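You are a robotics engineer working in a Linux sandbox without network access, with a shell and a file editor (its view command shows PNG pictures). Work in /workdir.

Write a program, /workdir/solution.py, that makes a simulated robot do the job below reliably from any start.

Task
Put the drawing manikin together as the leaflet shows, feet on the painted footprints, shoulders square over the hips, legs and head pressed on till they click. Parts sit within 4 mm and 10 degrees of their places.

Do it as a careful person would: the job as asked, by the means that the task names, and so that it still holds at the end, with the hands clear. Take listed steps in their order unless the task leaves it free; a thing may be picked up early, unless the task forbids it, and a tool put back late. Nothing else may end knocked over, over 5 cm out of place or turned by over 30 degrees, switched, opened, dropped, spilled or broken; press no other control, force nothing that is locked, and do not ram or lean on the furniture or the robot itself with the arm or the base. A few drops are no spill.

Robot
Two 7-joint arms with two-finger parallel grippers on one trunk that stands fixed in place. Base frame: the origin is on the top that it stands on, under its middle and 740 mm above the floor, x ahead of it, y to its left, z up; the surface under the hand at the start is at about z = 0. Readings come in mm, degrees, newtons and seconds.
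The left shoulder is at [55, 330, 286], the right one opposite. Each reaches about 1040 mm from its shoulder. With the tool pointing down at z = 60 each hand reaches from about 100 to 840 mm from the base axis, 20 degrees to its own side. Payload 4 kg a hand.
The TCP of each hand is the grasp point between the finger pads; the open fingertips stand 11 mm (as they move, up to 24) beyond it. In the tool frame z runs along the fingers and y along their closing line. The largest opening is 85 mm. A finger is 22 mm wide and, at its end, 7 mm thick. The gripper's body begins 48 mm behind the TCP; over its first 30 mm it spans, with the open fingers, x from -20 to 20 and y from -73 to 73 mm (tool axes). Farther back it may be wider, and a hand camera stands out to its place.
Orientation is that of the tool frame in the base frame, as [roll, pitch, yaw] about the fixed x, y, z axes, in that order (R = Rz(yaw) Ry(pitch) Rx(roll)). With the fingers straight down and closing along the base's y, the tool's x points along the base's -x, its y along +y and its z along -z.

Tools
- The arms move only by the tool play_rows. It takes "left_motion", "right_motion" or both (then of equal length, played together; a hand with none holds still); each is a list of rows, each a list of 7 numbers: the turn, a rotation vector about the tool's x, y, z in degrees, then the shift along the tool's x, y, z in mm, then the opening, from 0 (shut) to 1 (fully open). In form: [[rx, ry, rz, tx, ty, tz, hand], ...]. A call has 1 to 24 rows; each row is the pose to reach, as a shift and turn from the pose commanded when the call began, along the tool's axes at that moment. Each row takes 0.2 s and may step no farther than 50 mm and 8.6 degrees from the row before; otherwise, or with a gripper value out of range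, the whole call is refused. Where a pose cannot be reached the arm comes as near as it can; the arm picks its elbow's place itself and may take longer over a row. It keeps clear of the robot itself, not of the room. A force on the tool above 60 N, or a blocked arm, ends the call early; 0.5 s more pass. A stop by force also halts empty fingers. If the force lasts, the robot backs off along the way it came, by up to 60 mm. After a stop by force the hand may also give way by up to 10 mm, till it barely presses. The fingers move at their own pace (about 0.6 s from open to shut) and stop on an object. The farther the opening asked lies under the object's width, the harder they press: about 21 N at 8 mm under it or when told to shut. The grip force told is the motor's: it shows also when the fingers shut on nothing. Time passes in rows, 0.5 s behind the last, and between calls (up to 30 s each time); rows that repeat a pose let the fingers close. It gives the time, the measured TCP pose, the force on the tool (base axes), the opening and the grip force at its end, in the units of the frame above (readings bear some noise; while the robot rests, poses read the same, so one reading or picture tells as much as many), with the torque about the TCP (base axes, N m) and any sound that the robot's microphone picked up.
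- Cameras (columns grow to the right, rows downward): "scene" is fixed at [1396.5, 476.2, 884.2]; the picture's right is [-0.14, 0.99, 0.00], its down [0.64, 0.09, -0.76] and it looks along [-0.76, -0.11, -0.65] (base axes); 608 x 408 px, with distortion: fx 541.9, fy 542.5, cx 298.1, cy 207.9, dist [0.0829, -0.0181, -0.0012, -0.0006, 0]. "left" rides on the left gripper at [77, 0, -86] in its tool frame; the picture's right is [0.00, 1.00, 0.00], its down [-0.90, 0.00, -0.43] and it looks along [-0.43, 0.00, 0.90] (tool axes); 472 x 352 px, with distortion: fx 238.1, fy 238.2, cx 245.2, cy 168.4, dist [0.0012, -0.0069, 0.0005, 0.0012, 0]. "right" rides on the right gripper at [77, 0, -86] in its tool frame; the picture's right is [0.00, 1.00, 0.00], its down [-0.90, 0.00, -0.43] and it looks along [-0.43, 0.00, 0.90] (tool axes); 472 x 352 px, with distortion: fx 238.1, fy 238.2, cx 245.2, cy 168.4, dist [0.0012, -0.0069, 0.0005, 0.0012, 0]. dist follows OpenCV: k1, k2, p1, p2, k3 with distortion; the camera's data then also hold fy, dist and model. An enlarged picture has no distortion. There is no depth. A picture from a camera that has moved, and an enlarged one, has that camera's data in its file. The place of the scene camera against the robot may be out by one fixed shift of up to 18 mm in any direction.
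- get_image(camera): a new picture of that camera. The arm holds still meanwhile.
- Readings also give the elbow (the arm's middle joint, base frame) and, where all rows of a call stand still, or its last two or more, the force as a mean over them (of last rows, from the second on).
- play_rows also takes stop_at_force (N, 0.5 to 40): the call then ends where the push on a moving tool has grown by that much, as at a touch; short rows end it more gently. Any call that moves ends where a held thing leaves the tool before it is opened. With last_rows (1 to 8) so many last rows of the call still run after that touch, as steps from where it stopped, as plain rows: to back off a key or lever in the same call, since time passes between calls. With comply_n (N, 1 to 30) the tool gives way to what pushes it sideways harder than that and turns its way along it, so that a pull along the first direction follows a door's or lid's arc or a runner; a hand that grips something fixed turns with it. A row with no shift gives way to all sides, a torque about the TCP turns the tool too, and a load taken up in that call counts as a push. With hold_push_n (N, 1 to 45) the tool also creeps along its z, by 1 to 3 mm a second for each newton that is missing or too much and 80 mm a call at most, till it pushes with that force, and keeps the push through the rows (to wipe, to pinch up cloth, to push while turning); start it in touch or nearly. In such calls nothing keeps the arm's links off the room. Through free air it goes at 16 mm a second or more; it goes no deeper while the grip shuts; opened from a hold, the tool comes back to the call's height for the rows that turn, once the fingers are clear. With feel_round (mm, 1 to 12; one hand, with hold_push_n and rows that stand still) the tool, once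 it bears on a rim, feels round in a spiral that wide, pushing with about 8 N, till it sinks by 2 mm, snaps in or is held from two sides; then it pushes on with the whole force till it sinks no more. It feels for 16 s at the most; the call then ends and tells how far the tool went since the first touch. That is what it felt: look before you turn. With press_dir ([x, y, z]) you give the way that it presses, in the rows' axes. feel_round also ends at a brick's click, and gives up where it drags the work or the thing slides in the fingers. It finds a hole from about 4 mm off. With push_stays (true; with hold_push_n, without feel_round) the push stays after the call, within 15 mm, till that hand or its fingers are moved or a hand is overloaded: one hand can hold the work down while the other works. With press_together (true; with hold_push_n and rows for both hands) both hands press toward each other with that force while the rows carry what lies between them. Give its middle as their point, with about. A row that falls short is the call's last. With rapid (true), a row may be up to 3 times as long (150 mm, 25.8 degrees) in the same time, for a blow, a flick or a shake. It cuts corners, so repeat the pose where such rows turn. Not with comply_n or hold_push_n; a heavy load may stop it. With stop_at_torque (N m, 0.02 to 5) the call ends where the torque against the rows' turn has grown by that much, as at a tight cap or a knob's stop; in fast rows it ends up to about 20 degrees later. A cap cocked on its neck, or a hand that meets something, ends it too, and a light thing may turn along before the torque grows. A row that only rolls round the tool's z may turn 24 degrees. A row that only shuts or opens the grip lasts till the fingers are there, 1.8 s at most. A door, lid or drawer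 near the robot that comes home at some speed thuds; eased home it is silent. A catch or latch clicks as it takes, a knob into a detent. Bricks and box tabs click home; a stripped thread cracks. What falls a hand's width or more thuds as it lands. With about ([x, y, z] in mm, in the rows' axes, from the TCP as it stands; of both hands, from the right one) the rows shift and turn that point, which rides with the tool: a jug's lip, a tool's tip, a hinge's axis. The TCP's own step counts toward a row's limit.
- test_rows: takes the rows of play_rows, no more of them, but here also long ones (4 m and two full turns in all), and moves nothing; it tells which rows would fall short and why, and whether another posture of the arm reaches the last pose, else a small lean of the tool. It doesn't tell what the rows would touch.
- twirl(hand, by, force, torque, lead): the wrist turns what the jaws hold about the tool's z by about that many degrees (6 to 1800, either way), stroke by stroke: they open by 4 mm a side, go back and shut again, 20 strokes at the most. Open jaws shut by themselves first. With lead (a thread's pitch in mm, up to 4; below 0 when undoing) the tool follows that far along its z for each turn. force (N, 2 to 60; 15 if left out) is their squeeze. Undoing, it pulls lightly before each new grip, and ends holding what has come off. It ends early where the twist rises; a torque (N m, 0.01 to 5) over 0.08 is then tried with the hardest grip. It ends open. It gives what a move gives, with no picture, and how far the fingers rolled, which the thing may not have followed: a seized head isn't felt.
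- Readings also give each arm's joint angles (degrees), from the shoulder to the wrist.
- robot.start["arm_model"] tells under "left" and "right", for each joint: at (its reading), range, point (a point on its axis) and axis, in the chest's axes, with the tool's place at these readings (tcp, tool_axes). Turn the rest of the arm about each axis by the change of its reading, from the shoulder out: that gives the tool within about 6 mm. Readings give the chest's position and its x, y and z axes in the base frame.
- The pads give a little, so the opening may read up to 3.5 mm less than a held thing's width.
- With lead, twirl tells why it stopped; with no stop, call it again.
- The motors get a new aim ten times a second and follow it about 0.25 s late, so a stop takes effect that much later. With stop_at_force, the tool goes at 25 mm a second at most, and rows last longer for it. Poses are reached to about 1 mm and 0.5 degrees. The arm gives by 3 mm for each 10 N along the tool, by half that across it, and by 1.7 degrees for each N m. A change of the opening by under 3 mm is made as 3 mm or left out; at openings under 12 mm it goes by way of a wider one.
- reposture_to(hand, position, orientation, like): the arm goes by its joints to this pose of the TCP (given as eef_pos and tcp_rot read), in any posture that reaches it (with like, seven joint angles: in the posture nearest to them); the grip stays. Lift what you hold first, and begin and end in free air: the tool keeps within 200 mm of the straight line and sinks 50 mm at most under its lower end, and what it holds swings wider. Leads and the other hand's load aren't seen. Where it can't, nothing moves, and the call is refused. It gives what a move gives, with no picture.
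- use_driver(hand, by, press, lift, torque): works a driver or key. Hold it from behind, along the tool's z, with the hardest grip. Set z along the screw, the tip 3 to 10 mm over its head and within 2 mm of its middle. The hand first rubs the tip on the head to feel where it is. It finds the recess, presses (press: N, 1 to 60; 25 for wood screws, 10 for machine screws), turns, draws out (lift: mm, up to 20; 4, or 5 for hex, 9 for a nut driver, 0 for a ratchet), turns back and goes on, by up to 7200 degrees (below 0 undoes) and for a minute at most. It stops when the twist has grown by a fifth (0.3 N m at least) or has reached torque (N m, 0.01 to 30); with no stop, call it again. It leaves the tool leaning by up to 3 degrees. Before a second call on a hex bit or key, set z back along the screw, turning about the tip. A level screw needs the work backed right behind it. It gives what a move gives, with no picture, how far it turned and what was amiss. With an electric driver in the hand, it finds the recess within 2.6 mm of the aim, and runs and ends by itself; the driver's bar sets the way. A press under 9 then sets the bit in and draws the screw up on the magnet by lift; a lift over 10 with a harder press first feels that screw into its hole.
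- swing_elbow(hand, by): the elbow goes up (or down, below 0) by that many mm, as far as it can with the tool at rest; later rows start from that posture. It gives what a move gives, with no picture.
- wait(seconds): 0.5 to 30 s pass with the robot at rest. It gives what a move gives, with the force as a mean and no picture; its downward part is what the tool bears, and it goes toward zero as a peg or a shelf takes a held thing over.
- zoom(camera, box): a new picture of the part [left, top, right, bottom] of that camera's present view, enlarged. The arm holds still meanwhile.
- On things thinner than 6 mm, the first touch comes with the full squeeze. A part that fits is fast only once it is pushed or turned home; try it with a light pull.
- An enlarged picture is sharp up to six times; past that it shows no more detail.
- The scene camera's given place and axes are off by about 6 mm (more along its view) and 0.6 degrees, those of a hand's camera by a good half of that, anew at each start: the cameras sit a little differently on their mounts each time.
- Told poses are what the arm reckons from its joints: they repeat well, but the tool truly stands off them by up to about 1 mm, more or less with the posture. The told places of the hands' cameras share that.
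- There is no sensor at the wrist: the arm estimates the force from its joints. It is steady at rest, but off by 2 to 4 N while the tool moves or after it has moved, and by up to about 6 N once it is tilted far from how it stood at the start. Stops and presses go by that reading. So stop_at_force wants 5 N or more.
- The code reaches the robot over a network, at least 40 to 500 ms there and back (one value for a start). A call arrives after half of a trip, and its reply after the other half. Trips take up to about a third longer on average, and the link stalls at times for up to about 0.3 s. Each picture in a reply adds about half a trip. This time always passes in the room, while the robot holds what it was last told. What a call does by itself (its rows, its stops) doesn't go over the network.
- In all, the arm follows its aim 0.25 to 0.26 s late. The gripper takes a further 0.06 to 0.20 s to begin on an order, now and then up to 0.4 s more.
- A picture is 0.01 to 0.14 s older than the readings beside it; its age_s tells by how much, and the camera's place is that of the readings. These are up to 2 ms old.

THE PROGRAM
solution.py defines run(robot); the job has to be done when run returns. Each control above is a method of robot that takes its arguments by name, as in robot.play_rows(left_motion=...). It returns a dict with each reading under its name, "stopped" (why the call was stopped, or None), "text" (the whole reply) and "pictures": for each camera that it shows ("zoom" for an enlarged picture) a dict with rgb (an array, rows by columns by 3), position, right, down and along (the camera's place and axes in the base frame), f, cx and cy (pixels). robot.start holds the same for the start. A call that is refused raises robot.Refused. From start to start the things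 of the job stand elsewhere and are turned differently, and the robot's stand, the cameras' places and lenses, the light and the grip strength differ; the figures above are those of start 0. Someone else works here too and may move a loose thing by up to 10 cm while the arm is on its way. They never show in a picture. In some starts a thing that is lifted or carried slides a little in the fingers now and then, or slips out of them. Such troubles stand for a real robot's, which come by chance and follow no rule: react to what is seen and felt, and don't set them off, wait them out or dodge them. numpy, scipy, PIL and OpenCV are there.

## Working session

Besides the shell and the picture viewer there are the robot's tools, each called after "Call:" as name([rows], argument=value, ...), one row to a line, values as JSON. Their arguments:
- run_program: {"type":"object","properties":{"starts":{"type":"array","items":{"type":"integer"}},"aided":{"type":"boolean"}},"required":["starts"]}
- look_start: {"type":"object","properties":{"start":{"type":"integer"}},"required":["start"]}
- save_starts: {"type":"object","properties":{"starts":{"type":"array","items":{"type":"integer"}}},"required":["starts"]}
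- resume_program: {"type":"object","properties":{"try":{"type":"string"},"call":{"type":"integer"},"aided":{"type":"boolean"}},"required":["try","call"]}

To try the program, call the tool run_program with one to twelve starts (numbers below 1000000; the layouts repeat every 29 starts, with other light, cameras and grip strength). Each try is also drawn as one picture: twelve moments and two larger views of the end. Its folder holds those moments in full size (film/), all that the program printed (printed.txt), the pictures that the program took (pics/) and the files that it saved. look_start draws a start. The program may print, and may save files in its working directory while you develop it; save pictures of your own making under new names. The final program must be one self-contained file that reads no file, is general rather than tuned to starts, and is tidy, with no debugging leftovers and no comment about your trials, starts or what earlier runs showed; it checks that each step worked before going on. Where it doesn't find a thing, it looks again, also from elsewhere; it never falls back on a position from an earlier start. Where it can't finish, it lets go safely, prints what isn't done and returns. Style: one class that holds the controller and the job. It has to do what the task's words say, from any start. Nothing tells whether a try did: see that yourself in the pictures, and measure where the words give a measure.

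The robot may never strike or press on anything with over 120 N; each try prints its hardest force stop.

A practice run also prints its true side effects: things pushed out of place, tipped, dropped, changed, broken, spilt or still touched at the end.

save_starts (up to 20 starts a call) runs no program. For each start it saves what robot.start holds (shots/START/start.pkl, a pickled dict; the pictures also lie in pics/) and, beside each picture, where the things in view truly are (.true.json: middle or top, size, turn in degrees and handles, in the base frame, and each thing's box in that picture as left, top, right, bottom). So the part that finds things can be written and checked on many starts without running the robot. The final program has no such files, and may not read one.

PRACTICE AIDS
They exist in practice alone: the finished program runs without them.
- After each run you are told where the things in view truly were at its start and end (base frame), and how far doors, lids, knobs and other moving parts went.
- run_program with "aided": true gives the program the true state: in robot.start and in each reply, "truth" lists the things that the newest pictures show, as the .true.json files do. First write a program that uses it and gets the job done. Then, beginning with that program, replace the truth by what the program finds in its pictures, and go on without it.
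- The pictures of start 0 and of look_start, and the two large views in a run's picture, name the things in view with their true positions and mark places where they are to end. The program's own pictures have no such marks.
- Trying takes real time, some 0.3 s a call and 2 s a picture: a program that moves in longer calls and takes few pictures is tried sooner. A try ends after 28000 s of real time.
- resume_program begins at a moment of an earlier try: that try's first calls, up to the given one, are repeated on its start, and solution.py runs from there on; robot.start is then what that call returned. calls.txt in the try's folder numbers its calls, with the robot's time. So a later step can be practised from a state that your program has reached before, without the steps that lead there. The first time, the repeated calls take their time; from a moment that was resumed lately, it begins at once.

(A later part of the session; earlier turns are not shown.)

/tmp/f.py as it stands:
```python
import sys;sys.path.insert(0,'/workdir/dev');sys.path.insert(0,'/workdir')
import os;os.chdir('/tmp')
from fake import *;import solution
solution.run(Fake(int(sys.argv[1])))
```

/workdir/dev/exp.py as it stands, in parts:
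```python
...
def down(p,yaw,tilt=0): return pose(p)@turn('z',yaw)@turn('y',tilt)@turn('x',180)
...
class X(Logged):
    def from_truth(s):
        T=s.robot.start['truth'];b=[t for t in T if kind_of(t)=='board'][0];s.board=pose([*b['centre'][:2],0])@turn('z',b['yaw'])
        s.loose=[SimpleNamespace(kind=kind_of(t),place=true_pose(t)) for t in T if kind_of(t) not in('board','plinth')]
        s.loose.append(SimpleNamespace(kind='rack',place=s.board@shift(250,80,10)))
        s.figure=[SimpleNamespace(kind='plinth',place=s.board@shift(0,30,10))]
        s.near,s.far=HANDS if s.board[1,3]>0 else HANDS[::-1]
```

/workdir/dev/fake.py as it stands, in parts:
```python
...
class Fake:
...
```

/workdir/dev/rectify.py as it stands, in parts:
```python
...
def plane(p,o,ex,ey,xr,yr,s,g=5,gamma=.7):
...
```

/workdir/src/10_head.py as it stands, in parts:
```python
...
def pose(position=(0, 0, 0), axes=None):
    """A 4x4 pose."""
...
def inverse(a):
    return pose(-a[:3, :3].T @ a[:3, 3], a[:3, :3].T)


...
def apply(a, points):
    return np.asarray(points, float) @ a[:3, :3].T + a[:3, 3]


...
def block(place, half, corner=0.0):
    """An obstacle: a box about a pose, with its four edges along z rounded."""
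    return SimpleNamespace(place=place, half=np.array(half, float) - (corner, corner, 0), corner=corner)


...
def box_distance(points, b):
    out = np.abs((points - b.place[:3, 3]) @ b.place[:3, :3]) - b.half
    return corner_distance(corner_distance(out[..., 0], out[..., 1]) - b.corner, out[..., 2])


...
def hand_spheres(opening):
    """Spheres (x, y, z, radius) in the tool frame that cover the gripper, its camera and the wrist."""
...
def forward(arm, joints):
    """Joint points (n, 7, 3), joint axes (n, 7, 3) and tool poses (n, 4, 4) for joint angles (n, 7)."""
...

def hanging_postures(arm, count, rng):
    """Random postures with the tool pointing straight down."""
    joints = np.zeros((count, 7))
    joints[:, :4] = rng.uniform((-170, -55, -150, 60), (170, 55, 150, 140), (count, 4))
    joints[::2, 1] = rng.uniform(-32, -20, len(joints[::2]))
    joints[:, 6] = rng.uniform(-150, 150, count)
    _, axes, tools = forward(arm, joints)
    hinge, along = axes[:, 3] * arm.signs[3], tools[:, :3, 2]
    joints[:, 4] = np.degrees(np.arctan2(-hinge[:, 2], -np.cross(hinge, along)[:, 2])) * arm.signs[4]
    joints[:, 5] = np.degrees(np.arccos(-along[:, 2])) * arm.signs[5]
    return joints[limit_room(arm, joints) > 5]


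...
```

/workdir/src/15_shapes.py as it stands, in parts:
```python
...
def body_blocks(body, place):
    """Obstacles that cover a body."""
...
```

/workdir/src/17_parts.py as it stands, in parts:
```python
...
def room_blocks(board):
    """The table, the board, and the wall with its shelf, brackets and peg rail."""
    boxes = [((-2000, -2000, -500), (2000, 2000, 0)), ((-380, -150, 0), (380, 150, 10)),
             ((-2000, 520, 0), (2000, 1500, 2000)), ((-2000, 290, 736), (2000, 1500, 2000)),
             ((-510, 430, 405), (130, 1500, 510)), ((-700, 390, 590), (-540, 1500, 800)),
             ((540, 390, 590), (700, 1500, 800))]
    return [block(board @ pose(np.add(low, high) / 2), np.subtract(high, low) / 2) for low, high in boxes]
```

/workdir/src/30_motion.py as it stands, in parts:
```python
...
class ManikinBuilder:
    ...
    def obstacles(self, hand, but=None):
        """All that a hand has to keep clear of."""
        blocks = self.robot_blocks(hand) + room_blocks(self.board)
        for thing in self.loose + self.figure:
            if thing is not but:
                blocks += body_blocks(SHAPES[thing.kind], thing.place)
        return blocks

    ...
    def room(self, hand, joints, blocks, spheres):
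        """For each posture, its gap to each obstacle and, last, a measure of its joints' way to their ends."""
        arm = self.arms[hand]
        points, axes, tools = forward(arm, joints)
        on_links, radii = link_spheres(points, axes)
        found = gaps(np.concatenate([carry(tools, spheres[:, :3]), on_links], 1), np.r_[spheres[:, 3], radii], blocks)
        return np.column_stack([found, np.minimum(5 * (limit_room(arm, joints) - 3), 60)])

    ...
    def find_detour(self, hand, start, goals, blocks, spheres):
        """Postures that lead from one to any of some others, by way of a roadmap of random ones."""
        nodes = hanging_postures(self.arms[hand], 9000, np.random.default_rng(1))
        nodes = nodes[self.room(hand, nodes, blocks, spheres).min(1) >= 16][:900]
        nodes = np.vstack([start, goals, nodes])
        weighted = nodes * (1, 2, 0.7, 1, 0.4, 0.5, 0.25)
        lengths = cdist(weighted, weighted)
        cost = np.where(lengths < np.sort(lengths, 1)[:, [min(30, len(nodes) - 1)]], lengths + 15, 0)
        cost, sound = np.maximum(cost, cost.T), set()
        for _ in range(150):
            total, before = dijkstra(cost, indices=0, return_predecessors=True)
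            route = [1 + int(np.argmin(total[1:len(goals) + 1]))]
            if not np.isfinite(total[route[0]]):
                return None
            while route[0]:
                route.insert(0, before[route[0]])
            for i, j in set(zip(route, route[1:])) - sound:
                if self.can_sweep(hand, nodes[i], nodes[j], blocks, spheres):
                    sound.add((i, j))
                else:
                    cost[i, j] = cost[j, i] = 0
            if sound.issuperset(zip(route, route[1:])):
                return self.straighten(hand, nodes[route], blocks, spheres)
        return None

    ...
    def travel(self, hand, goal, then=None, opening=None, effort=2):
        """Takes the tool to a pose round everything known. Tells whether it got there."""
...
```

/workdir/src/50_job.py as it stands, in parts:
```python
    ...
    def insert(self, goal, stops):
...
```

```bash
cd /workdir; cat > /tmp/g.py <<'E'
import sys;sys.path.insert(0,'/workdir/dev')
from fake import *
for k in (0,18):
    f=Fake(k);b=X(f);b.from_truth();h=b.near;b.quiet=True
    b.travel(b.far,down((400,330*(-1 if h=='left' else 1),330),180))
    blocks=b.obstacles(h);sp=hand_spheres(85);arm=b.arms[h]
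    N=hanging_postures(arm,400000,np.random.default_rng(0));N=N[N[:,1]<0]
    R=np.concatenate([b.room(h,n,blocks,sp) for n in np.array_split(N,40)]).min(1)
    for q1 in range(-170,170,20):
        m=(N[:,0]>=q1)&(N[:,0]<q1+20);i=np.flatnonzero(m)[R[m].argmax()]
        T=forward(arm,N[i][None])[2][0]
        print(k,q1,(R[m]>16).mean().round(3),(R[m]>10).mean().round(3),R[i].round(),N[i].round().astype(int),apply(inverse(b.board),T[:3,3]).round())
E
python3 /tmp/g.py
```

```text
0 -170 0.444 0.509 60.0 [-153  -23 -130   63  -18  101  -86] [ 34. -38. 419.]
0 -150 0.455 0.494 60.0 [-149  -24 -144   94  -15   66  -76] [-23. -75. 231.]
0 -130 0.408 0.447 60.0 [-113  -28  -52   98  -22  100 -130] [-59. 170. 394.]
0 -110 0.39 0.44 60.0 [-102  -24  -69   87  -23  102  -15] [-82.  48. 419.]
0 -90 0.288 0.348 60.0 [ -82  -21 -132  127  -25   41  -16] [-375.   -5.  127.]
0 -70 0.149 0.208 58.0 [ -52  -51 -143   66  -30   71  -78] [-828.   58.  133.]
0 -50 0.074 0.126 59.0 [ -48  -54 -136   75  -38   65   15] [-804.   66.   88.]
0 -30 0.024 0.071 30.0 [-18 -30  17 120   8  89 138] [-150.  303.  338.]
0 -10 0.009 0.04 24.0 [-10 -28  21 125  10  82 129] [-139.  293.  306.]
0 10 0.0 0.005 15.0 [ 12 -23   4 121   2  82  65] [-182.  164.  319.]
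0 30 0.0 0.0 11.0 [ 32 -21   2 121   1  81 -14] [-233.  127.  318.]
0 50 0.0 0.003 14.0 [ 70 -23  -6 119  -2  84 -99] [-361.  160.  329.]
0 70 0.005 0.036 24.0 [ 89 -26   1 126   0  80 -35] [-358.  186.  302.]
0 90 0.049 0.113 36.0 [110 -36 100  86  36  87 -98] [133. 113. 307.]
0 110 0.12 0.197 58.0 [129 -54 109  67  50  89 -89] [242.  40. 227.]
0 130 0.25 0.319 60.0 [149 -31 124 103  29  62 135] [-34. -65. 193.]
0 150 0.368 0.43 60.0 [153 -27 130  75  21  86  86] [ 23. -86. 335.]
18 -170 0.46 0.536 60.0 [-156  -34  134   73   24   83  -35] [ 335. -226.  294.]
18 -150 0.472 0.52 60.0 [-149  -24 -144   94  -15   66  -76] [ 23. -75. 232.]
18 -130 0.439 0.485 60.0 [-113  -28  -52   98  -22  100 -130] [ 59. 171. 394.]
18 -110 0.418 0.475 60.0 [-102  -24  -69   87  -23  102  -15] [ 82.  49. 419.]
18 -90 0.298 0.364 60.0 [ -81  -22 -134  125  -24   42   84] [389. -11. 129.]
18 -70 0.15 0.217 58.0 [ -52  -51 -143   66  -30   71  -78] [828.  59. 133.]
18 -50 0.074 0.128 59.0 [ -48  -54 -136   75  -38   65   15] [805.  67.  88.]
18 -30 0.024 0.069 32.0 [-11 -30  15 126   7  84 -41] [157. 275. 308.]
18 -10 0.026 0.062 30.0 [ -2 -31 -41 125 -20  80  16] [365. 132. 279.]
18 10 0.003 0.017 21.0 [ 11 -28 -34 116 -15  88 -19] [368. 137. 331.]
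18 30 0.0 0.007 18.0 [ 45 -24  -2 121  -1  83 -56] [287. 140. 323.]
18 50 0.002 0.012 18.0 [ 70 -25  11 122   5  83 -54] [282. 138. 319.]
18 70 0.015 0.059 25.0 [ 87 -27 -10 126  -5  81  43] [383. 224. 302.]
18 90 0.056 0.122 36.0 [109 -32 -25 121 -13  88  50] [385. 351. 320.]
18 110 0.129 0.214 58.0 [129 -54 109  67  50  89 -89] [-241.   40.  228.]
18 130 0.262 0.339 60.0 [149 -31 124 103  29  62 135] [ 34. -64. 194.]
18 150 0.385 0.453 60.0 [153 -27 130  75  21  87  86] [-22. -86. 335.]
```

```bash
cd /workdir; python3 - <<'E'
p='/workdir/src/10_head.py';s=open(p).read()
a=s.index('def hanging_postures');b=s.index('    _, axes, tools = forward(arm, joints)\n    hinge, along')
s=s[:a]+'''def hanging_postures(arm):
    """A spread of postures with the tool pointing down; the first ones fold the arm in an upright plane."""
    folded = [(a, b, 0, c, 0, 0, 0) for a in range(-165, 166, 15) for b in (-24, 24) for c in (112, 124)]
    limits = np.array([(-170, -55, -150, 60, 0, 0, -150), (170, 55, 150, 140, 0, 0, 150)])
    joints = np.vstack([folded, np.random.default_rng(1).uniform(*limits, (3000, 7))])
'''+s[b:]
open(p,'w').write(s)
p='/workdir/src/30_motion.py';s=open(p).read()
s=s.replace('''        nodes = hanging_postures(self.arms[hand], 9000, np.random.default_rng(1))
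        nodes = nodes[self.room(hand, nodes, blocks, spheres).min(1) >= 16][:900]''','''        nodes = hanging_postures(self.arms[hand])
        nodes = nodes[self.room(hand, nodes, blocks, spheres).min(1) >= 12]''').replace("by way of a roadmap of random ones","by way of a roadmap")
open(p,'w').write(s)
p='/workdir/src/17_parts.py';s=open(p).read()
a=s.index('    boxes = [')
s=s[:a]+'''    boxes = [((-2000, -2000, -500), (2000, 2000, 0)), ((-380, -150, 0), (380, 150, 10)),
             ((-2000, 524, 0), (2000, 1500, 2000)), ((-2000, 290, 737), (2000, 1500, 2000)),
             ((-510, 500, 405), (130, 1500, 510))]
    boxes += [((x - 25, 430, 432), (x + 25, 1500, 482)) for x in (-390, -190, 10)]
    boxes += [((x - 60, 390, 590), (x + 60, 1500, 800)) for x in (-620, 620)]
    return [block(board @ pose(np.add(low, high) / 2), np.subtract(high, low) / 2) for low, high in boxes]
'''
open(p,'w').write(s)
E
for k in 0 18 ; do python3 /tmp/f.py $k 2>&1 | grep -E "=====|repo|Error|park|NO|File" | cut -c1-130; done
```

```text
  10.0 repo r 0  [ 400. -330.  330.] q [110 -26  84  99  26  84 150] F [0. 0. 0.] w 85.0 0.1 ['']
park True
===== leg cost 53 width 22.4 tool [  0.   -0.  119.1] [-0.  0. -1.] 3.5
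  45.1 repo l 0  [415.4 334.8 280.1] q [-129  -20 -107  101  -20   74   72] F [0. 0. 0.] w 21.626326267181717 0.1 ['']
===== leg cost 50 width 22.4 tool [  0.   -0.  119.1] [-0.  0. -1.] 3.7
  67.0 repo l 0  [221.1 193.6 310. ] q [-50 -32 -49 116 -23  86 102] F [0. 0. 0.] w 36.4 0.1 ['']
===== hips cost 119 width 32 tool [ 8.7  0.  25.1] [-0.5 -0.  -0.9] 0.3
 102.4 repo l 0  [185.2 203.5 117.3] q [-102  -27 -152  128    2   54   28] F [0. 0. 0.] w 46.0 0.1 ['']
 119.1 repo l 0  [390.7 373.4 235.2] q [-83 -17 -80 130   8  31 128] F [0. 0. 0.] w 31.161538755165214 0.1 ['']
===== ball cost 39 width 27.5 tool [ 0.   0.  25.8] [-0. -0. -1.] 0.9
===== chest cost 40 width 33.8 tool [-0.  -0.  48.3] [ 0.  0. -1.] 0.3
 175.7 repo l 0  [287.3 321.5 250. ] q [-111  -48  -54  123  -37   90 -149] F [0. 0. 0.] w 47.79999999999999 0.1 ['']
===== arm cost 50 width 18.8 tool [19.7 -0.   5.3] [ 0.  0. -1.] 1.2
 206.5 repo l 0  [360.7 260.8 359.9] q [-99 -30 -70  96 -28  95 -79] F [0. 0. 0.] w 32.8 0.1 ['']
 215.1 repo l 0  [179.  259.4 306.2] q [ 30 -24   0 124   0  80   9] F [0. 0. 0.] w 32.8 0.1 ['']
 218.7 repo l 0  [ 94.3 195.8 306.2] q [ 75 -24   0 124   0  80  53] F [0. 0. 0.] w 32.8 0.1 ['']
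 222.3 repo l 0  [281.1 299.1 387.4] q [115 -43  44 104  29 108  97] F [0. 0. 0.] w 32.8 0.1 ['']
 226.9 repo l 0  [569.3 624.  310. ] q [128 -59  95  43  63 112 141] F [0. 0. 0.] w 32.8 0.1 ['']
 243.2 repo l 0  [432.4 416.3 316.4] q [109 -36  86  95  36  88 110] F [0. 0. 0.] w 18.066004271836942 0.1 ['']
===== arm cost 78 width 18.8 tool [24.8  0.  15.1] [-0.3 -0.  -1. ] 0.2
 269.2 repo l 0  [420.6 276.8 325. ] q [131 -34  74 104  47  91  73] F [0. 0. 0.] w 18.064089103562427 0.1 ['']
===== neck cost 45 width 15 tool [-0.   0.  25.9] [ 0. -0. -1.] 0.9
 285.3 repo l 0  [452.6 520.3 310. ] q [106 -38  96  86  38  89 125] F [0. 0. 0.] w 29.0 0.1 ['']
 303.7 repo l 0  [382.8 347.8 347.5] q [112 -40  67  99  37  98  44] F [0. 0. 0.] w 14.329911758765352 0.1 ['']
===== head cost 66 width 27 tool [-0.   2.3 27.5] [ 0.  -0.3 -1. ] 0.9
   9.9 repo l 0  [400. 330. 330.] q [110 -26  84  99  26  84 150] F [0. 0. 0.] w 85.0 0.1 ['']
park True
===== leg cost 19 width 22.4 tool [ -0.    0.  119.1] [ 0. -0. -1.] 2.4
===== leg cost 81 width 22.4 tool [  0.    0.  119.1] [-0. -0. -1.] 3.8
  53.5 repo r 0  [ 183.8 -347.6  383.7] q [ -50  -29  -16  110   -8   98 -115] F [0. 0. 0.] w 36.4 0.0 ['']
  59.2 repo r 0  [ 179.4 -259.6  306.3] q [  30  -24    0  124    0   80 -112] F [0. 0. 0.] w 36.4 0.0 ['']
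  63.0 repo r 0  [ 257.7 -309.6  323.1] q [  78  -28   42  117   18   85 -110] F [0. 0. 0.] w 36.4 0.0 ['']
  68.7 repo r 0  [ 667.2 -431.6  310. ] q [ 153  -53  122   38   44  103 -104] F [0. 0. 0.] w 36.4 0.0 ['']
===== hips cost 41 width 32 tool [-0.  -0.  25.4] [ 0.  0. -1.] 0.2
 106.5 repo r 0  [ 531.5 -624.3  190. ] q [116 -53 115  74  47  81  54] F [0. 0. 0.] w 46.0 0.0 ['']
===== ball cost 28 width 27.5 tool [ 0.   0.  25.8] [-0. -0. -1.] 0.7
===== chest cost 32 width 33.8 tool [-0.  -0.  48.3] [ 0.  0. -1.] 0.3
===== arm cost 35 width 18.8 tool [19.7 -0.  14.3] [ 0.  0. -1.] 1.3
 186.4 repo r 0  [ 216.6 -270.3  233.4] q [103 -36  49 134  25  72  67] F [0. 0. 0.] w 32.8 0.0 ['']
===== arm cost 67 width 18.8 tool [19.7  0.   5.3] [ 0. -0. -1.] 0.9
 215.5 repo r 0  [ 157.  -231.1  306.3] q [ 45 -24   0 124   0  80 119] F [0. 0. 0.] w 32.8 0.0 ['']
 221.7 repo r 0  [ 199.3 -337.4  319. ] q [-43 -27 -19 121  -8  84 138] F [0. 0. 0.] w 32.8 0.0 ['']
 223.7 repo r 0  [ 154.  -207.7  310. ] q [-42 -44 -35 121 -22  94 147] F [0. 0. 0.] w 32.8 0.0 ['']
===== neck cost 39 width 15 tool [ 0.  -0.  25.9] [-0.  0. -1.] 0.5
===== head cost 32 width 27 tool [ 0.   0.  27.9] [-0. -0. -1.] 0.7
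 279.9 repo r 0  [148.5 -94.6 122.9] q [ -77  -16 -134  135  -19   35   63] F [0. 0. 0.] w 41.0 0.0 ['']
 294.3 repo r 0  [ 429.1 -303.3  349.2] q [-125  -19 -107   89  -18   86   20] F [0. 0. 0.] w 26.33724648846911 0.0 ['']
```

Call:
run_program(starts=[0,18], aided=true)

```text
start 0: the program crashed; ended at 309 s after 144 calls; force stops 0; side effects: none; picture: runs/011_start0/film.png
truly, at the start (base frame, mm): manikin hips middle [221.0, 255.0, 41.0], turned -79.0 degrees; waist ball middle [529.0, 277.0, 20.0], turned -59.0 degrees; manikin chest middle [315.0, 286.0, 47.0], turned 38.0 degrees; manikin arm middle [549.0, 539.0, 81.0], turned -135.0 degrees; manikin arm middle [592.0, 583.0, 81.0], turned 45.0 degrees; manikin neck middle [485.0, 489.0, 16.0], turned 166.0 degrees; manikin leg middle [278.0, 351.0, 80.0], turned -88.0 degrees; manikin leg middle [274.0, 184.0, 80.0], turned 55.0 degrees; manikin head middle [774.0, 497.0, 28.0], turned 158.0 degrees; leaflet middle [272.0, 595.0, 133.0], turned 41.0 degrees; weighted plinth middle [429.0, 349.0, 26.0], turned 45.0 degrees; manikin work board middle [450.0, 327.0, 68.0], turned 45.0 degrees
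truly, at the end (base frame, mm): manikin hips middle [430.0, 349.0, 189.0], turned -135.0 degrees; waist ball middle [430.0, 349.0, 198.0], turned -34.0 degrees; manikin chest middle [430.0, 349.0, 245.0], turned 45.0 degrees; manikin arm middle [549.0, 539.0, 82.0], turned -135.0 degrees; manikin arm middle [570.0, 198.0, 10.0], turned 126.0 degrees; manikin neck middle [485.0, 489.0, 16.0], turned 166.0 degrees; manikin leg middle [426.0, 332.0, 100.0], turned 45.0 degrees; manikin leg middle [446.0, 352.0, 100.0], turned 44.0 degrees; manikin head middle [774.0, 497.0, 28.0], turned 158.0 degrees; manikin work board middle [450.0, 327.0, 68.0], turned 45.0 degrees; weighted plinth middle [429.0, 349.0, 26.0], turned 45.0 degrees
_at_force': 9} [597.5 589.2 139.6] q [125 -72  96  62  67  95 128] F [ 0.9 -1.2  1. ] w 32.3 0.1 
 298.4 play l 1  [597.9 588.9 140. ] q [125 -71  96  62  67  95 128] F [ 1.3 -0.9  1. ] w 18.2 20.8 
 300.3 play l 5  [598.9 587.8 174.4] q [126 -69  95  59  66  98 129] F [ 0.2 -2.  -2. ] w 18.2 21.0 
 306.3 play l 2  [598.7 588.2 180.8] q [126 -68  95  58  66  99 129] F [-0.6 -1.6 -2.8] w 18.2 20.4 
 308.4 repo l 0  [558.3 302.7 339.1] q [146 -49  90  68  51 105 130] F [-4.2 -5.8  9.9] w 0.0 17.3 ['heard: thud', 'stopped (left hand): the held thing left the tool; the commanded pose is now the measured one']
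Traceback (most recent call last):
  File "solution.py", line 25, in run
    b.pick(t,g);b.seat()
                ~~~~~~^^
  File "/tmp/built_3344.py", line 1192, in seat
    self.stand_off(hand, stops[0], passable)
    ~~~~~~~~~~~~~~^^^^^^^^^^^^^^^^^^^^^^^^^^
  File "/tmp/built_3344.py", line 966, in stand_off
    if not self.visit(hand, goals, lambda goal: self.path_test(hand, [goal, near], blocks, spheres, then), opening):
           ~~~~~~~~~~^^^^^^^^^^^^^^^^^^^^^^^^^^^^^^^^^^^^^^^^^^^^^^^^^^^^^^^^^^^^^^^^^^^^^^^^^^^^^^^^^^^^^^^^^^^^^^
  File "/tmp/built_3344.py", line 957, in visit
    return any(self.travel(hand, goal, then and then(goal), opening, effort)
  File "/tmp/built_3344.py", line 957, in <genexpr>
    return any(self.travel(hand, goal, then and then(goal), opening, effort)
               ~~~~~~~~~~~^^^^^^^^^^^^^^^^^^^^^^^^^^^^^^^^^^^^^^^^^^^^^^^^^^
  File "/tmp/built_3344.py", line 950, in travel
    if (self.follow(hand, first, opening) and all(self.reposture(hand, joints) for joints in route)
                                              ~~~^^^^^^^^^^^^^^^^^^^^^^^^^^^^^^^^^^^^^^^^^^^^^^^^^^
  File "/tmp/built_3344.py", line 950, in <genexpr>
    if (self.follow(hand, first, opening) and all(self.reposture(hand, joints) for joints in route)
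                                                  ~~~~~~~~~~~~~~^^^^^^^^^^^^^^
  File "/tmp/built_3344.py", line 939, in reposture
    self.check_grip()
    ~~~~~~~~~~~~~~~^^
  File "/tmp/built_3344.py", line 716, in check_grip
    raise RuntimeError(f"the {lost.kind} has left the fingers")
RuntimeError: the arm has left the fingers

start 18: the program crashed; ended at 123 s after 76 calls; force stops 0; side effects: none; picture: runs/011_start18/film.png
truly, at the start (base frame, mm): manikin hips middle [567.0, -652.0, 41.0], turned -128.0 degrees; waist ball middle [543.0, -520.0, 20.0], turned -177.0 degrees; manikin chest middle [553.0, -252.0, 47.0], turned -32.0 degrees; manikin arm middle [239.0, -229.0, 81.0], turned -45.0 degrees; manikin arm middle [195.0, -185.0, 81.0], turned 135.0 degrees; manikin neck middle [321.0, -208.0, 16.0], turned -146.0 degrees; manikin leg middle [725.0, -446.0, 80.0], turned -69.0 degrees; manikin leg middle [484.0, -463.0, 80.0], turned 111.0 degrees; manikin head middle [192.0, -83.0, 28.0], turned 135.0 degrees; leaflet middle [258.0, -573.0, 133.0], turned 132.0 degrees; weighted plinth middle [429.0, -348.0, 26.0], turned 135.0 degrees; manikin work board middle [451.0, -327.0, 68.0], turned 135.0 degrees
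truly, at the end (base frame, mm): manikin hips middle [567.0, -652.0, 41.0], turned -128.0 degrees; waist ball middle [543.0, -520.0, 20.0], turned -177.0 degrees; manikin chest middle [553.0, -252.0, 47.0], turned -32.0 degrees; manikin arm middle [239.0, -229.0, 81.0], turned -45.0 degrees; manikin arm middle [195.0, -185.0, 81.0], turned 135.0 degrees; manikin neck middle [321.0, -208.0, 16.0], turned -146.0 degrees; manikin leg middle [426.0, -332.0, 100.0], turned 136.0 degrees; manikin leg middle [446.0, -351.0, 100.0], turned 135.0 degrees; manikin head middle [192.0, -83.0, 28.0], turned 135.0 degrees; leaflet middle [257.0, -573.0, 133.0], turned 132.0 degrees; weighted plinth middle [429.0, -348.0, 26.0], turned 135.0 degrees; manikin work board middle [451.0, -327.0, 68.0], turned 135.0 degrees
] 0.93
 102.3 play r 6 {'stop_at_force': 8} [ 418.7 -335.8  165.6] q [127 -64  78 116  61  90  39] F [-0.4  0.3  2.3] w 22.4 28.7 
 105.1 play r 9 {'stop_at_force': 7} [ 419.7 -336.4  152.1] q [128 -66  79 116  62  88  39] F [0.5 0.1 2.8] w 22.4 28.9 ["stopped in row 9 (right hand): the force on the tool changed by as much as was asked; the commanded pose now lies on the row's line, as far along as the tool got"]
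short 3.0240693048172886
 107.8 play r 10 {'hold_push_n': 22} [ 420.  -336.5  150.7] q [128 -66  79 117  63  88  38] F [-3.3 -1.2 21.6] w 22.4 28.8 ['heard: snap']
short after press 1.6231437925564478
 109.3 play r 1  [ 419.7 -336.5  150.7] q [127 -66  79 117  63  88  38] F [0.5 0.6 2.2] w 29.7 0.1 
 110.8 play r 4  [ 419.7 -337.   197.1] q [126 -61  75 112  57  92  41] F [ 0.7  1.2 -0.5] w 29.7 0.1 
 112.1 play r 1  [ 419.7 -336.9  196.7] q [126 -61  75 112  57  92  41] F [ 0.6  1.4 -0.3] w 69.7 0.1 
       fit measure_support 32 ['plinth'] [-0.1  0.3  0.3] [-0.   0.1 -0.2] 1.0
       fit insert 32 ['leg'] [-0.   0.   0.3] [-0.2 -0.5  0.3] 0.54
seated leg [-0.   0.   0.3] [-0.2 -0.5  0.3] 0.5375607977322938
===== hips cost 39 width 32 tool [-0.  -0.  25.4] [ 0.  0. -1.] 0.2
 115.9 play r 10  [ 603.6 -679.3  118.8] q [123 -76  95  53  75  95  56] F [1.4 0.8 0.9] w 45.6 0.0 
       fit confirm 33 ['hips'] [-0.1  1.  -0.1] [0.1 0.  0.3] 0.99
 117.7 play r 3  [ 567.  -650.   106.6] q [117 -75  93  69  75  92  46] F [ 3.1 -0.3  0.5] w 45.6 0.0 
       fit confirm 34 ['hips'] [ 0.7 -0.1  1.4] [ 0.   0.  -0.5] 0.93
 121.9 play r 15 {'stop_at_force': 9} [ 570.1 -652.3   42.8] q [117 -80  97  72  79  86  45] F [0.2 1.3 1.3] w 45.6 0.1 ['the right upper arm leant on something, up to 38 N', 'hardest press of base, trunk or arm so far: 38 N']
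 123.4 play r 4  [ 565.4 -651.   100.1] q [117 -76  94  69  75  92  46] F [-0.1 -0.3 -0.6] w 45.6 0.0 ['the right upper arm leant on something, up to 38 N', 'hardest press of base, trunk or arm so far: 38 N']
Traceback (most recent call last):
  File "solution.py", line 25, in run
    b.pick(t,g);b.seat()
    ~~~~~~^^^^^
  File "/tmp/built_3352.py", line 1131, in pick
    raise RuntimeError(f"the hand met something on its way to the {thing.kind}")
RuntimeError: the hand met something on its way to the hips
```

```bash
cd /workdir; grep -E "=====|fit|seated|short|heard|stopped|leant|calib|park|NO" runs/011_start0/printed.txt | cut -c1-230
```

```text
calib 0.5527272727272727 [-1.   1.4 -6.5] [-0.5  4.5]
park True
calib 0.7171314741035857 [ 2.   4.8 -4.4] [0.7 0.2]
===== leg cost 53 width 22.4 tool [  0.   -0.  119.1] [-0.  0. -1.] 3.3
       fit confirm 22 ['leg'] [-0.7 -1.7  0. ] [-0.2 -0.   0.1] 0.71
       fit confirm 23 ['leg'] [ 0.1 -0.  -0. ] [-0.2  0.  -0.4] 0.74
       fit measure_hold 24 ['leg'] [-0.5  0.   0.1] [0.3 0.1 0.1] 0.74
       fit measure_support 25 ['plinth'] [ 0.4 -0.9 -0.5] [-0.   0.1 -0.3] 0.96
       fit measure_hold 26 ['leg'] [ 0.1 -0.  -0. ] [ 0.  -0.1  0. ] 0.72
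       fit measure_support 26 ['plinth'] [ 0.3  0.2 -0.5] [ 0.   0.1 -0.1] 0.96
  65.8 play l 9 {'stop_at_force': 7} [420.1 338.6 150. ] q [-139  -33 -114  114  -37   57   88] F [-0.1 -0.9  2.3] w 22.4 21.2 ["stopped in row 9 (left hand): the force on the tool changed by as much as was asked; the commanded po
short 2.157989179665492
  68.7 play l 10 {'hold_push_n': 22} [420.6 338.1 144.6] q [-140  -33 -115  115  -38   56   89] F [-3.4 -2.2 19.3] w 22.0 21.0 ['heard: snap']
short after press -3.2372138695281336
       fit measure_support 27 ['plinth'] [-0.5  0.   0.3] [ 0.  -0.1  0.1] 1.0
       fit insert 27 ['leg'] [-0.  -0.1  1.8] [ 0.2 -0.2 -0.4] 0.79
seated leg [-0.  -0.1  1.8] [ 0.2 -0.2 -0.4] 0.7883248493480177
===== leg cost 48 width 22.4 tool [  0.   -0.  119.1] [-0.  0. -1.] 3.6
       fit confirm 28 ['leg'] [-0.5 -0.9 -0.1] [-0.1 -0.1 -1.3] 0.74
       fit confirm 29 ['leg'] [-0.1 -0.   0.2] [ 0.  -0.   0.1] 0.76
       fit measure_hold 30 ['leg'] [-0.   0.1  0.2] [-0.9 -0.4 -0.1] 0.81
       fit measure_support 31 ['plinth'] [-0.6 -0.6 -0.1] [-0.1 -0.   0.3] 1.0
       fit measure_hold 32 ['leg'] [ 0.3 -0.   0. ] [-0.1 -0.  -0.1] 0.72
       fit measure_support 32 ['plinth'] [ 0.1 -0.1  0. ] [-0.1 -0.1 -0.1] 0.99
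 118.0 play l 9 {'stop_at_force': 7} [439.5 358.4 150.8] q [-152  -29 -128  112  -30   53  145] F [ 0.1 -2.1  1.1] w 22.4 20.9 ["stopped in row 9 (left hand): the force on the tool changed by as much as was asked; the commanded po
short 2.132378405238704
 120.9 play l 10 {'hold_push_n': 22} [440.1 358.5 143.4] q [-152  -29 -129  113  -31   52  146] F [-4.3 -2.5 19.3] w 22.4 20.7 ['heard: snap']
short after press -5.264651352388931
       fit measure_support 33 ['plinth'] [ 0.2 -0.   0.1] [-0. -0.  0.] 1.0
       fit insert 33 ['leg'] [0.  0.  1.4] [-0.1 -0.1  0. ] 0.82
seated leg [0.  0.  1.4] [-0.1 -0.1  0. ] 0.8216180477761376
===== hips cost 119 width 32 tool [ 8.7  0.  25.1] [-0.5 -0.  -0.9] 0.3
       fit confirm 34 ['hips'] [ 0.1 -0.1 -0.5] [-0.  -0.   0.1] 0.84
       fit confirm 35 ['hips'] [-0.  -0.3 -0.2] [-0.  -0.   0.1] 0.82
       fit measure_hold 36 ['hips'] [-0.6  0.   0.2] [0.2 1.2 0.2] 0.64
       fit measure_support 37 ['leg', 'leg'] [ 0.4  0.5 -0.1] [-0.1  0.1  0.5] 0.81
       fit measure_hold 38 ['hips'] [ 0.1 -0.1  0.2] [-0.   1.   0.3] 0.66
       fit measure_support 38 ['leg', 'leg'] [-0.6  0.3  0.3] [-0.   0.  -0.5] 0.8
short -0.5755047289584638
       fit measure_support 39 ['leg', 'leg'] [-0.4  0.  -0.2] [-0. -0. -0.] 1.0
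       fit insert 39 ['hips'] [ 0.2 -0.2 -0.8] [ 0.1  1.6 -0.5] 0.78
seated hips [ 0.2 -0.2 -0.8] [ 0.1  1.6 -0.5] 0.7815111492135438
===== ball cost 40 width 27.5 tool [ 0.   0.  25.8] [-0. -0. -1.] 0.9
       fit confirm 40 ['ball'] [-0.3 -0.9 -0.2] [ 0.  -0.   1.9] 0.97
       fit confirm 41 ['ball'] [-0.  -0.5  0.8] [-0.  -0.   0.4] 0.95
       fit measure_hold 42 ['ball'] [-0.7  0.1 -0. ] [ 0.   1.  -0.6] 0.98
       fit measure_support 43 ['hips'] [ 0.  -0.9  0. ] [-0.1 -0.   0.5] 0.91
       fit measure_hold 44 ['ball'] [-0.2 -0.   0.3] [ 0.1  0.2 -0.4] 1.0
       fit measure_support 44 ['hips'] [ 0.5 -0.1 -0.7] [-0.   0.  -0.2] 0.81
short -0.510663331940691
       fit measure_support 45 ['hips'] [0.3 0.1 0.1] [-0.   0.   0.3] 0.79
       fit insert 45 ['ball'] [ 0.  -0.2 -0.9] [ 0.8  0.1 -0. ] 0.88
seated ball [ 0.  -0.2 -0.9] [ 0.8  0.1 -0. ] 0.8831168831168831
===== chest cost 41 width 33.8 tool [-0.  -0.  48.3] [ 0.  0. -1.] 0.3
       fit confirm 46 ['chest'] [ 0.1 -2.1 -0.4] [-0.  -0.  -0.6] 0.82
       fit confirm 47 ['chest'] [-0.4  0.1  0.2] [-0.1  0.  -0.3] 0.8
       fit measure_hold 48 ['chest'] [-0.8  0.   0.6] [ 0.3  1.1 -0.2] 0.88
       fit measure_support 49 ['hips', 'ball'] [-0.4 -1.4 -0.2] [-0.   0.  -0.2] 0.78
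       fit measure_hold 50 ['chest'] [-0.1 -0.   0.2] [ 0.  -0.1 -0.3] 0.82
       fit measure_support 50 ['hips', 'ball'] [ 0.  -0.  -0.1] [ 0.   0.  -0.1] 0.75
short -0.509931832507732
       fit measure_support 51 ['hips', 'ball'] [-0.1  0.7 -0. ] [ 0.  -0.  -0.2] 0.84
       fit insert 51 ['chest'] [-0.  -0.2 -2.1] [0.1 1.4 0.2] 0.87
seated chest [-0.  -0.2 -2.1] [0.1 1.4 0.2] 0.8713692946058091
===== arm cost 51 width 18.8 tool [19.7 -0.   5.3] [ 0.  0. -1.] 1.2
       fit confirm 52 ['arm'] [ 0.4 -1.9 -0.2] [-0.7 -0.2  0.3] 0.92
       fit confirm 53 ['arm'] [-0.3 -0.1  0.3] [-0.2  0.3 -0.1] 0.93
 308.4 repo l 0  [558.3 302.7 339.1] q [146 -49  90  68  51 105 130] F [-4.2 -5.8  9.9] w 0.0 17.3 ['heard: thud', 'stopped (left hand): the held thing left the tool; the commanded pose is now the measured one']
```

View /workdir/runs/011_start0/film.png

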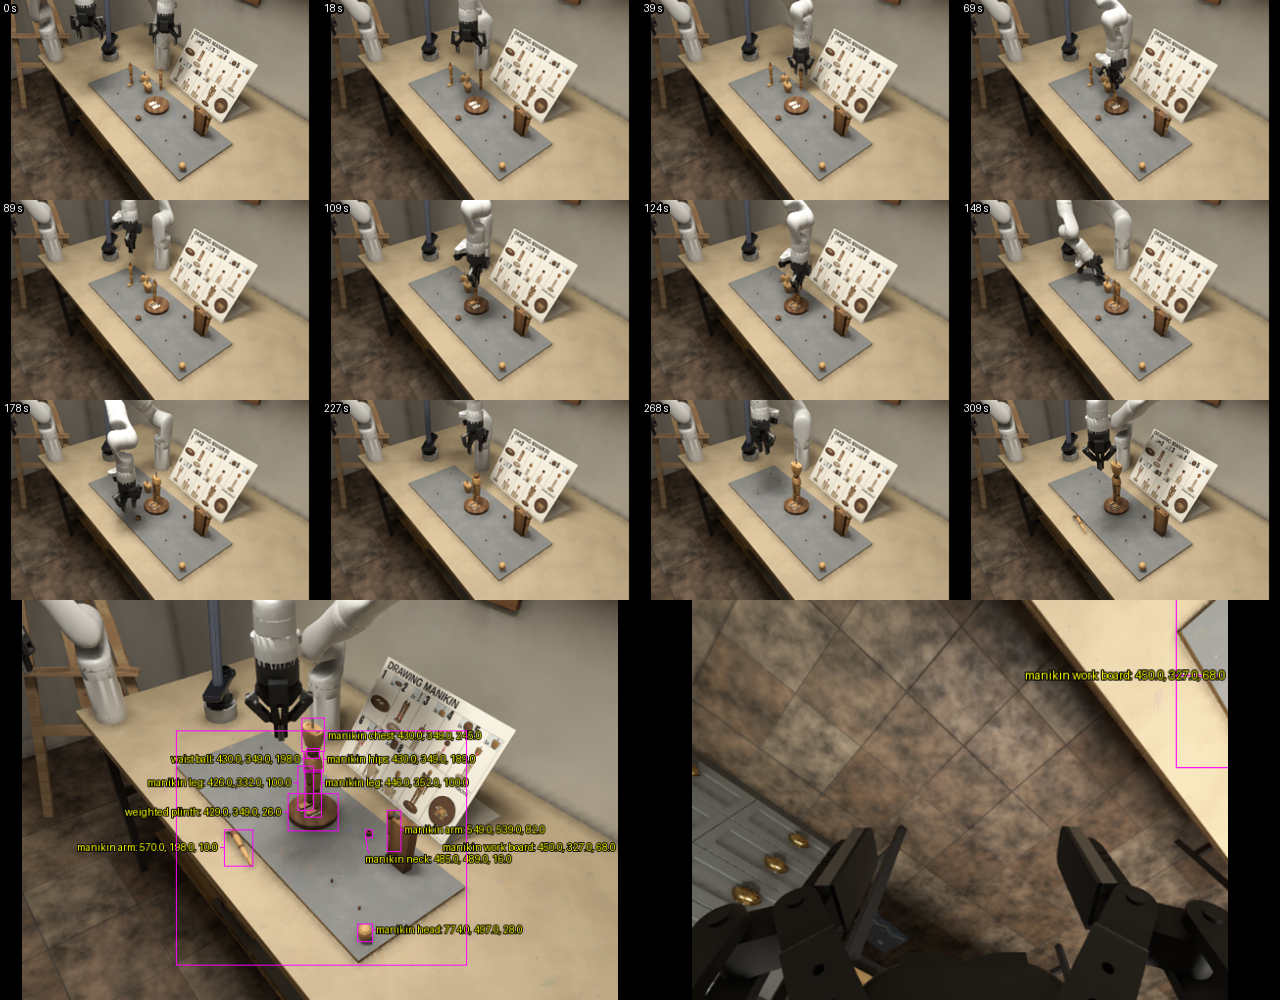

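```bash
cd /workdir
grep -E "repo|=====" runs/011_start0/printed.txt | tail -9 | cut -c1-130; cat > /tmp/g.py <<'E'
import sys;sys.path.insert(0,'/workdir/dev')
from fake import *
f=Fake(18);b=X(f);b.from_truth();h=b.near
L=[t for t in b.loose if t.kind=='leaflet'][0];bl=body_blocks(SHAPES['leaflet'],L.place)
for q in ([117,-80,97,72,79,86,45],[117,-76,94,69,75,92,46],[123,-76,95,53,75,95,56]):
    p,a,t=forward(b.arms[h],np.array([q],float));s=np.linspace(0,1,11)[:,None];C=p[0,1]+(p[0,3]-p[0,1])*s
    print(box_distance(C,bl[0]).round(),apply(inverse(b.board),p[0,3]))
f=Fake(0);b=X(f);b.from_truth();h=b.near
q=np.linspace([126,-68,95,58,66,99,129],[146,-49,90,68,51,105,130],21).astype(float);T=forward(b.arms[h],q)[2]
print(np.array([apply(inverse(b.board),apply(t,(0,0,110))) for t in T])[:8])
E
python3 /tmp/g.py; python3 - <<'E'
import pickle
for r in ('011_start0','011_start18'):
    L=pickle.load(open(f'/workdir/runs/{r}/log.pkl','rb'));print([(i,p['tag'][:4]) for i,p in enumerate(L)][:24])
E
python3 dev/show.py runs/011_start0/log.pkl "[0,1,2,3,4,9,10,16,17,18,19,20]" 4 0.8
```

```text
===== arm cost 51 width 18.8 tool [19.7 -0.   5.3] [ 0.  0. -1.] 1.2
 267.5 repo l 0  [359.4 189.6 281.7] q [ -93  -29  -85  104  -29   80 -138] F [ 0.2 -0.2  0.3] w 32.3 0.1 
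 275.9 repo l 0  [ 94.4 195.4 305.9] q [ 73 -24  -1 124   0  80   1] F [ 0.6 -1.  -0.1] w 32.3 0.2 
 279.0 repo l 0  [281.8 299.6 387.5] q [111 -40  45 104  28 106 -22] F [-0.5 -2.2  0.2] w 32.3 0.0 
 288.2 repo l 0  [569.  623.8 310.3] q [127 -60  92  43  65 112 140] F [-0.9 -2.6  0.7] w 32.3 0.0 
 308.4 repo l 0  [558.3 302.7 339.1] q [146 -49  90  68  51 105 130] F [-4.2 -5.8  9.9] w 0.0 17.3 ['heard: thud', 'stopped (left 
    if (self.follow(hand, first, opening) and all(self.reposture(hand, joints) for joints in route)
    if (self.follow(hand, first, opening) and all(self.reposture(hand, joints) for joints in route)
  File "/tmp/built_3344.py", line 939, in reposture
[117.  80.  53.  49.  53.  59.  67.  76.  86.  97. 108.] [-122.8  394.2  365.2]
[117.  82.  58.  57.  64.  73.  84.  96. 108. 121. 134.] [-116.5  392.5  393.9]
[117.  84.  63.  64.  70.  78.  86.  96. 106. 116. 127.] [-126.3  350.9  393.9]
[[289.   84.5  77.2]
 [280.6  71.6  86.2]
 [271.8  59.   95.2]
 [262.6  46.8 104. ]
 [252.9  35.  112.6]
 [242.8  23.6 121.1]
 [232.4  12.6 129.5]
 [221.5   2.1 137.7]]
[(0, 'surv'), (1, 'cali'), (2, 'cali'), (3, 'surv'), (4, 'surv'), (5, 'surv'), (6, 'surv'), (7, 'surv'), (8, 'surv'), (9, 'cali'), (10, 'cali'), (11, 'surv'), (12, 'surv'), (13, 'surv'), (14, 'surv'), (15, 'surv'), (16, 'surv'), (17, 'surv'), (18, 'surv'), (19, 'surv'), (20, 'surv'), (21, 'surv'), (22, 'pick'), (23, 'pick')]
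[(0, 'surv'), (1, 'cali'), (2, 'cali'), (3, 'surv'), (4, 'surv'), (5, 'surv'), (6, 'surv'), (7, 'cali'), (8, 'cali'), (9, 'surv'), (10, 'surv'), (11, 'surv'), (12, 'surv'), (13, 'surv'), (14, 'surv'), (15, 'surv'), (16, 'surv'), (17, 'surv'), (18, 'surv'), (19, 'surv'), (20, 'surv'), (21, 'pick'), (22, 'pick'), (23, 'seat')]
```

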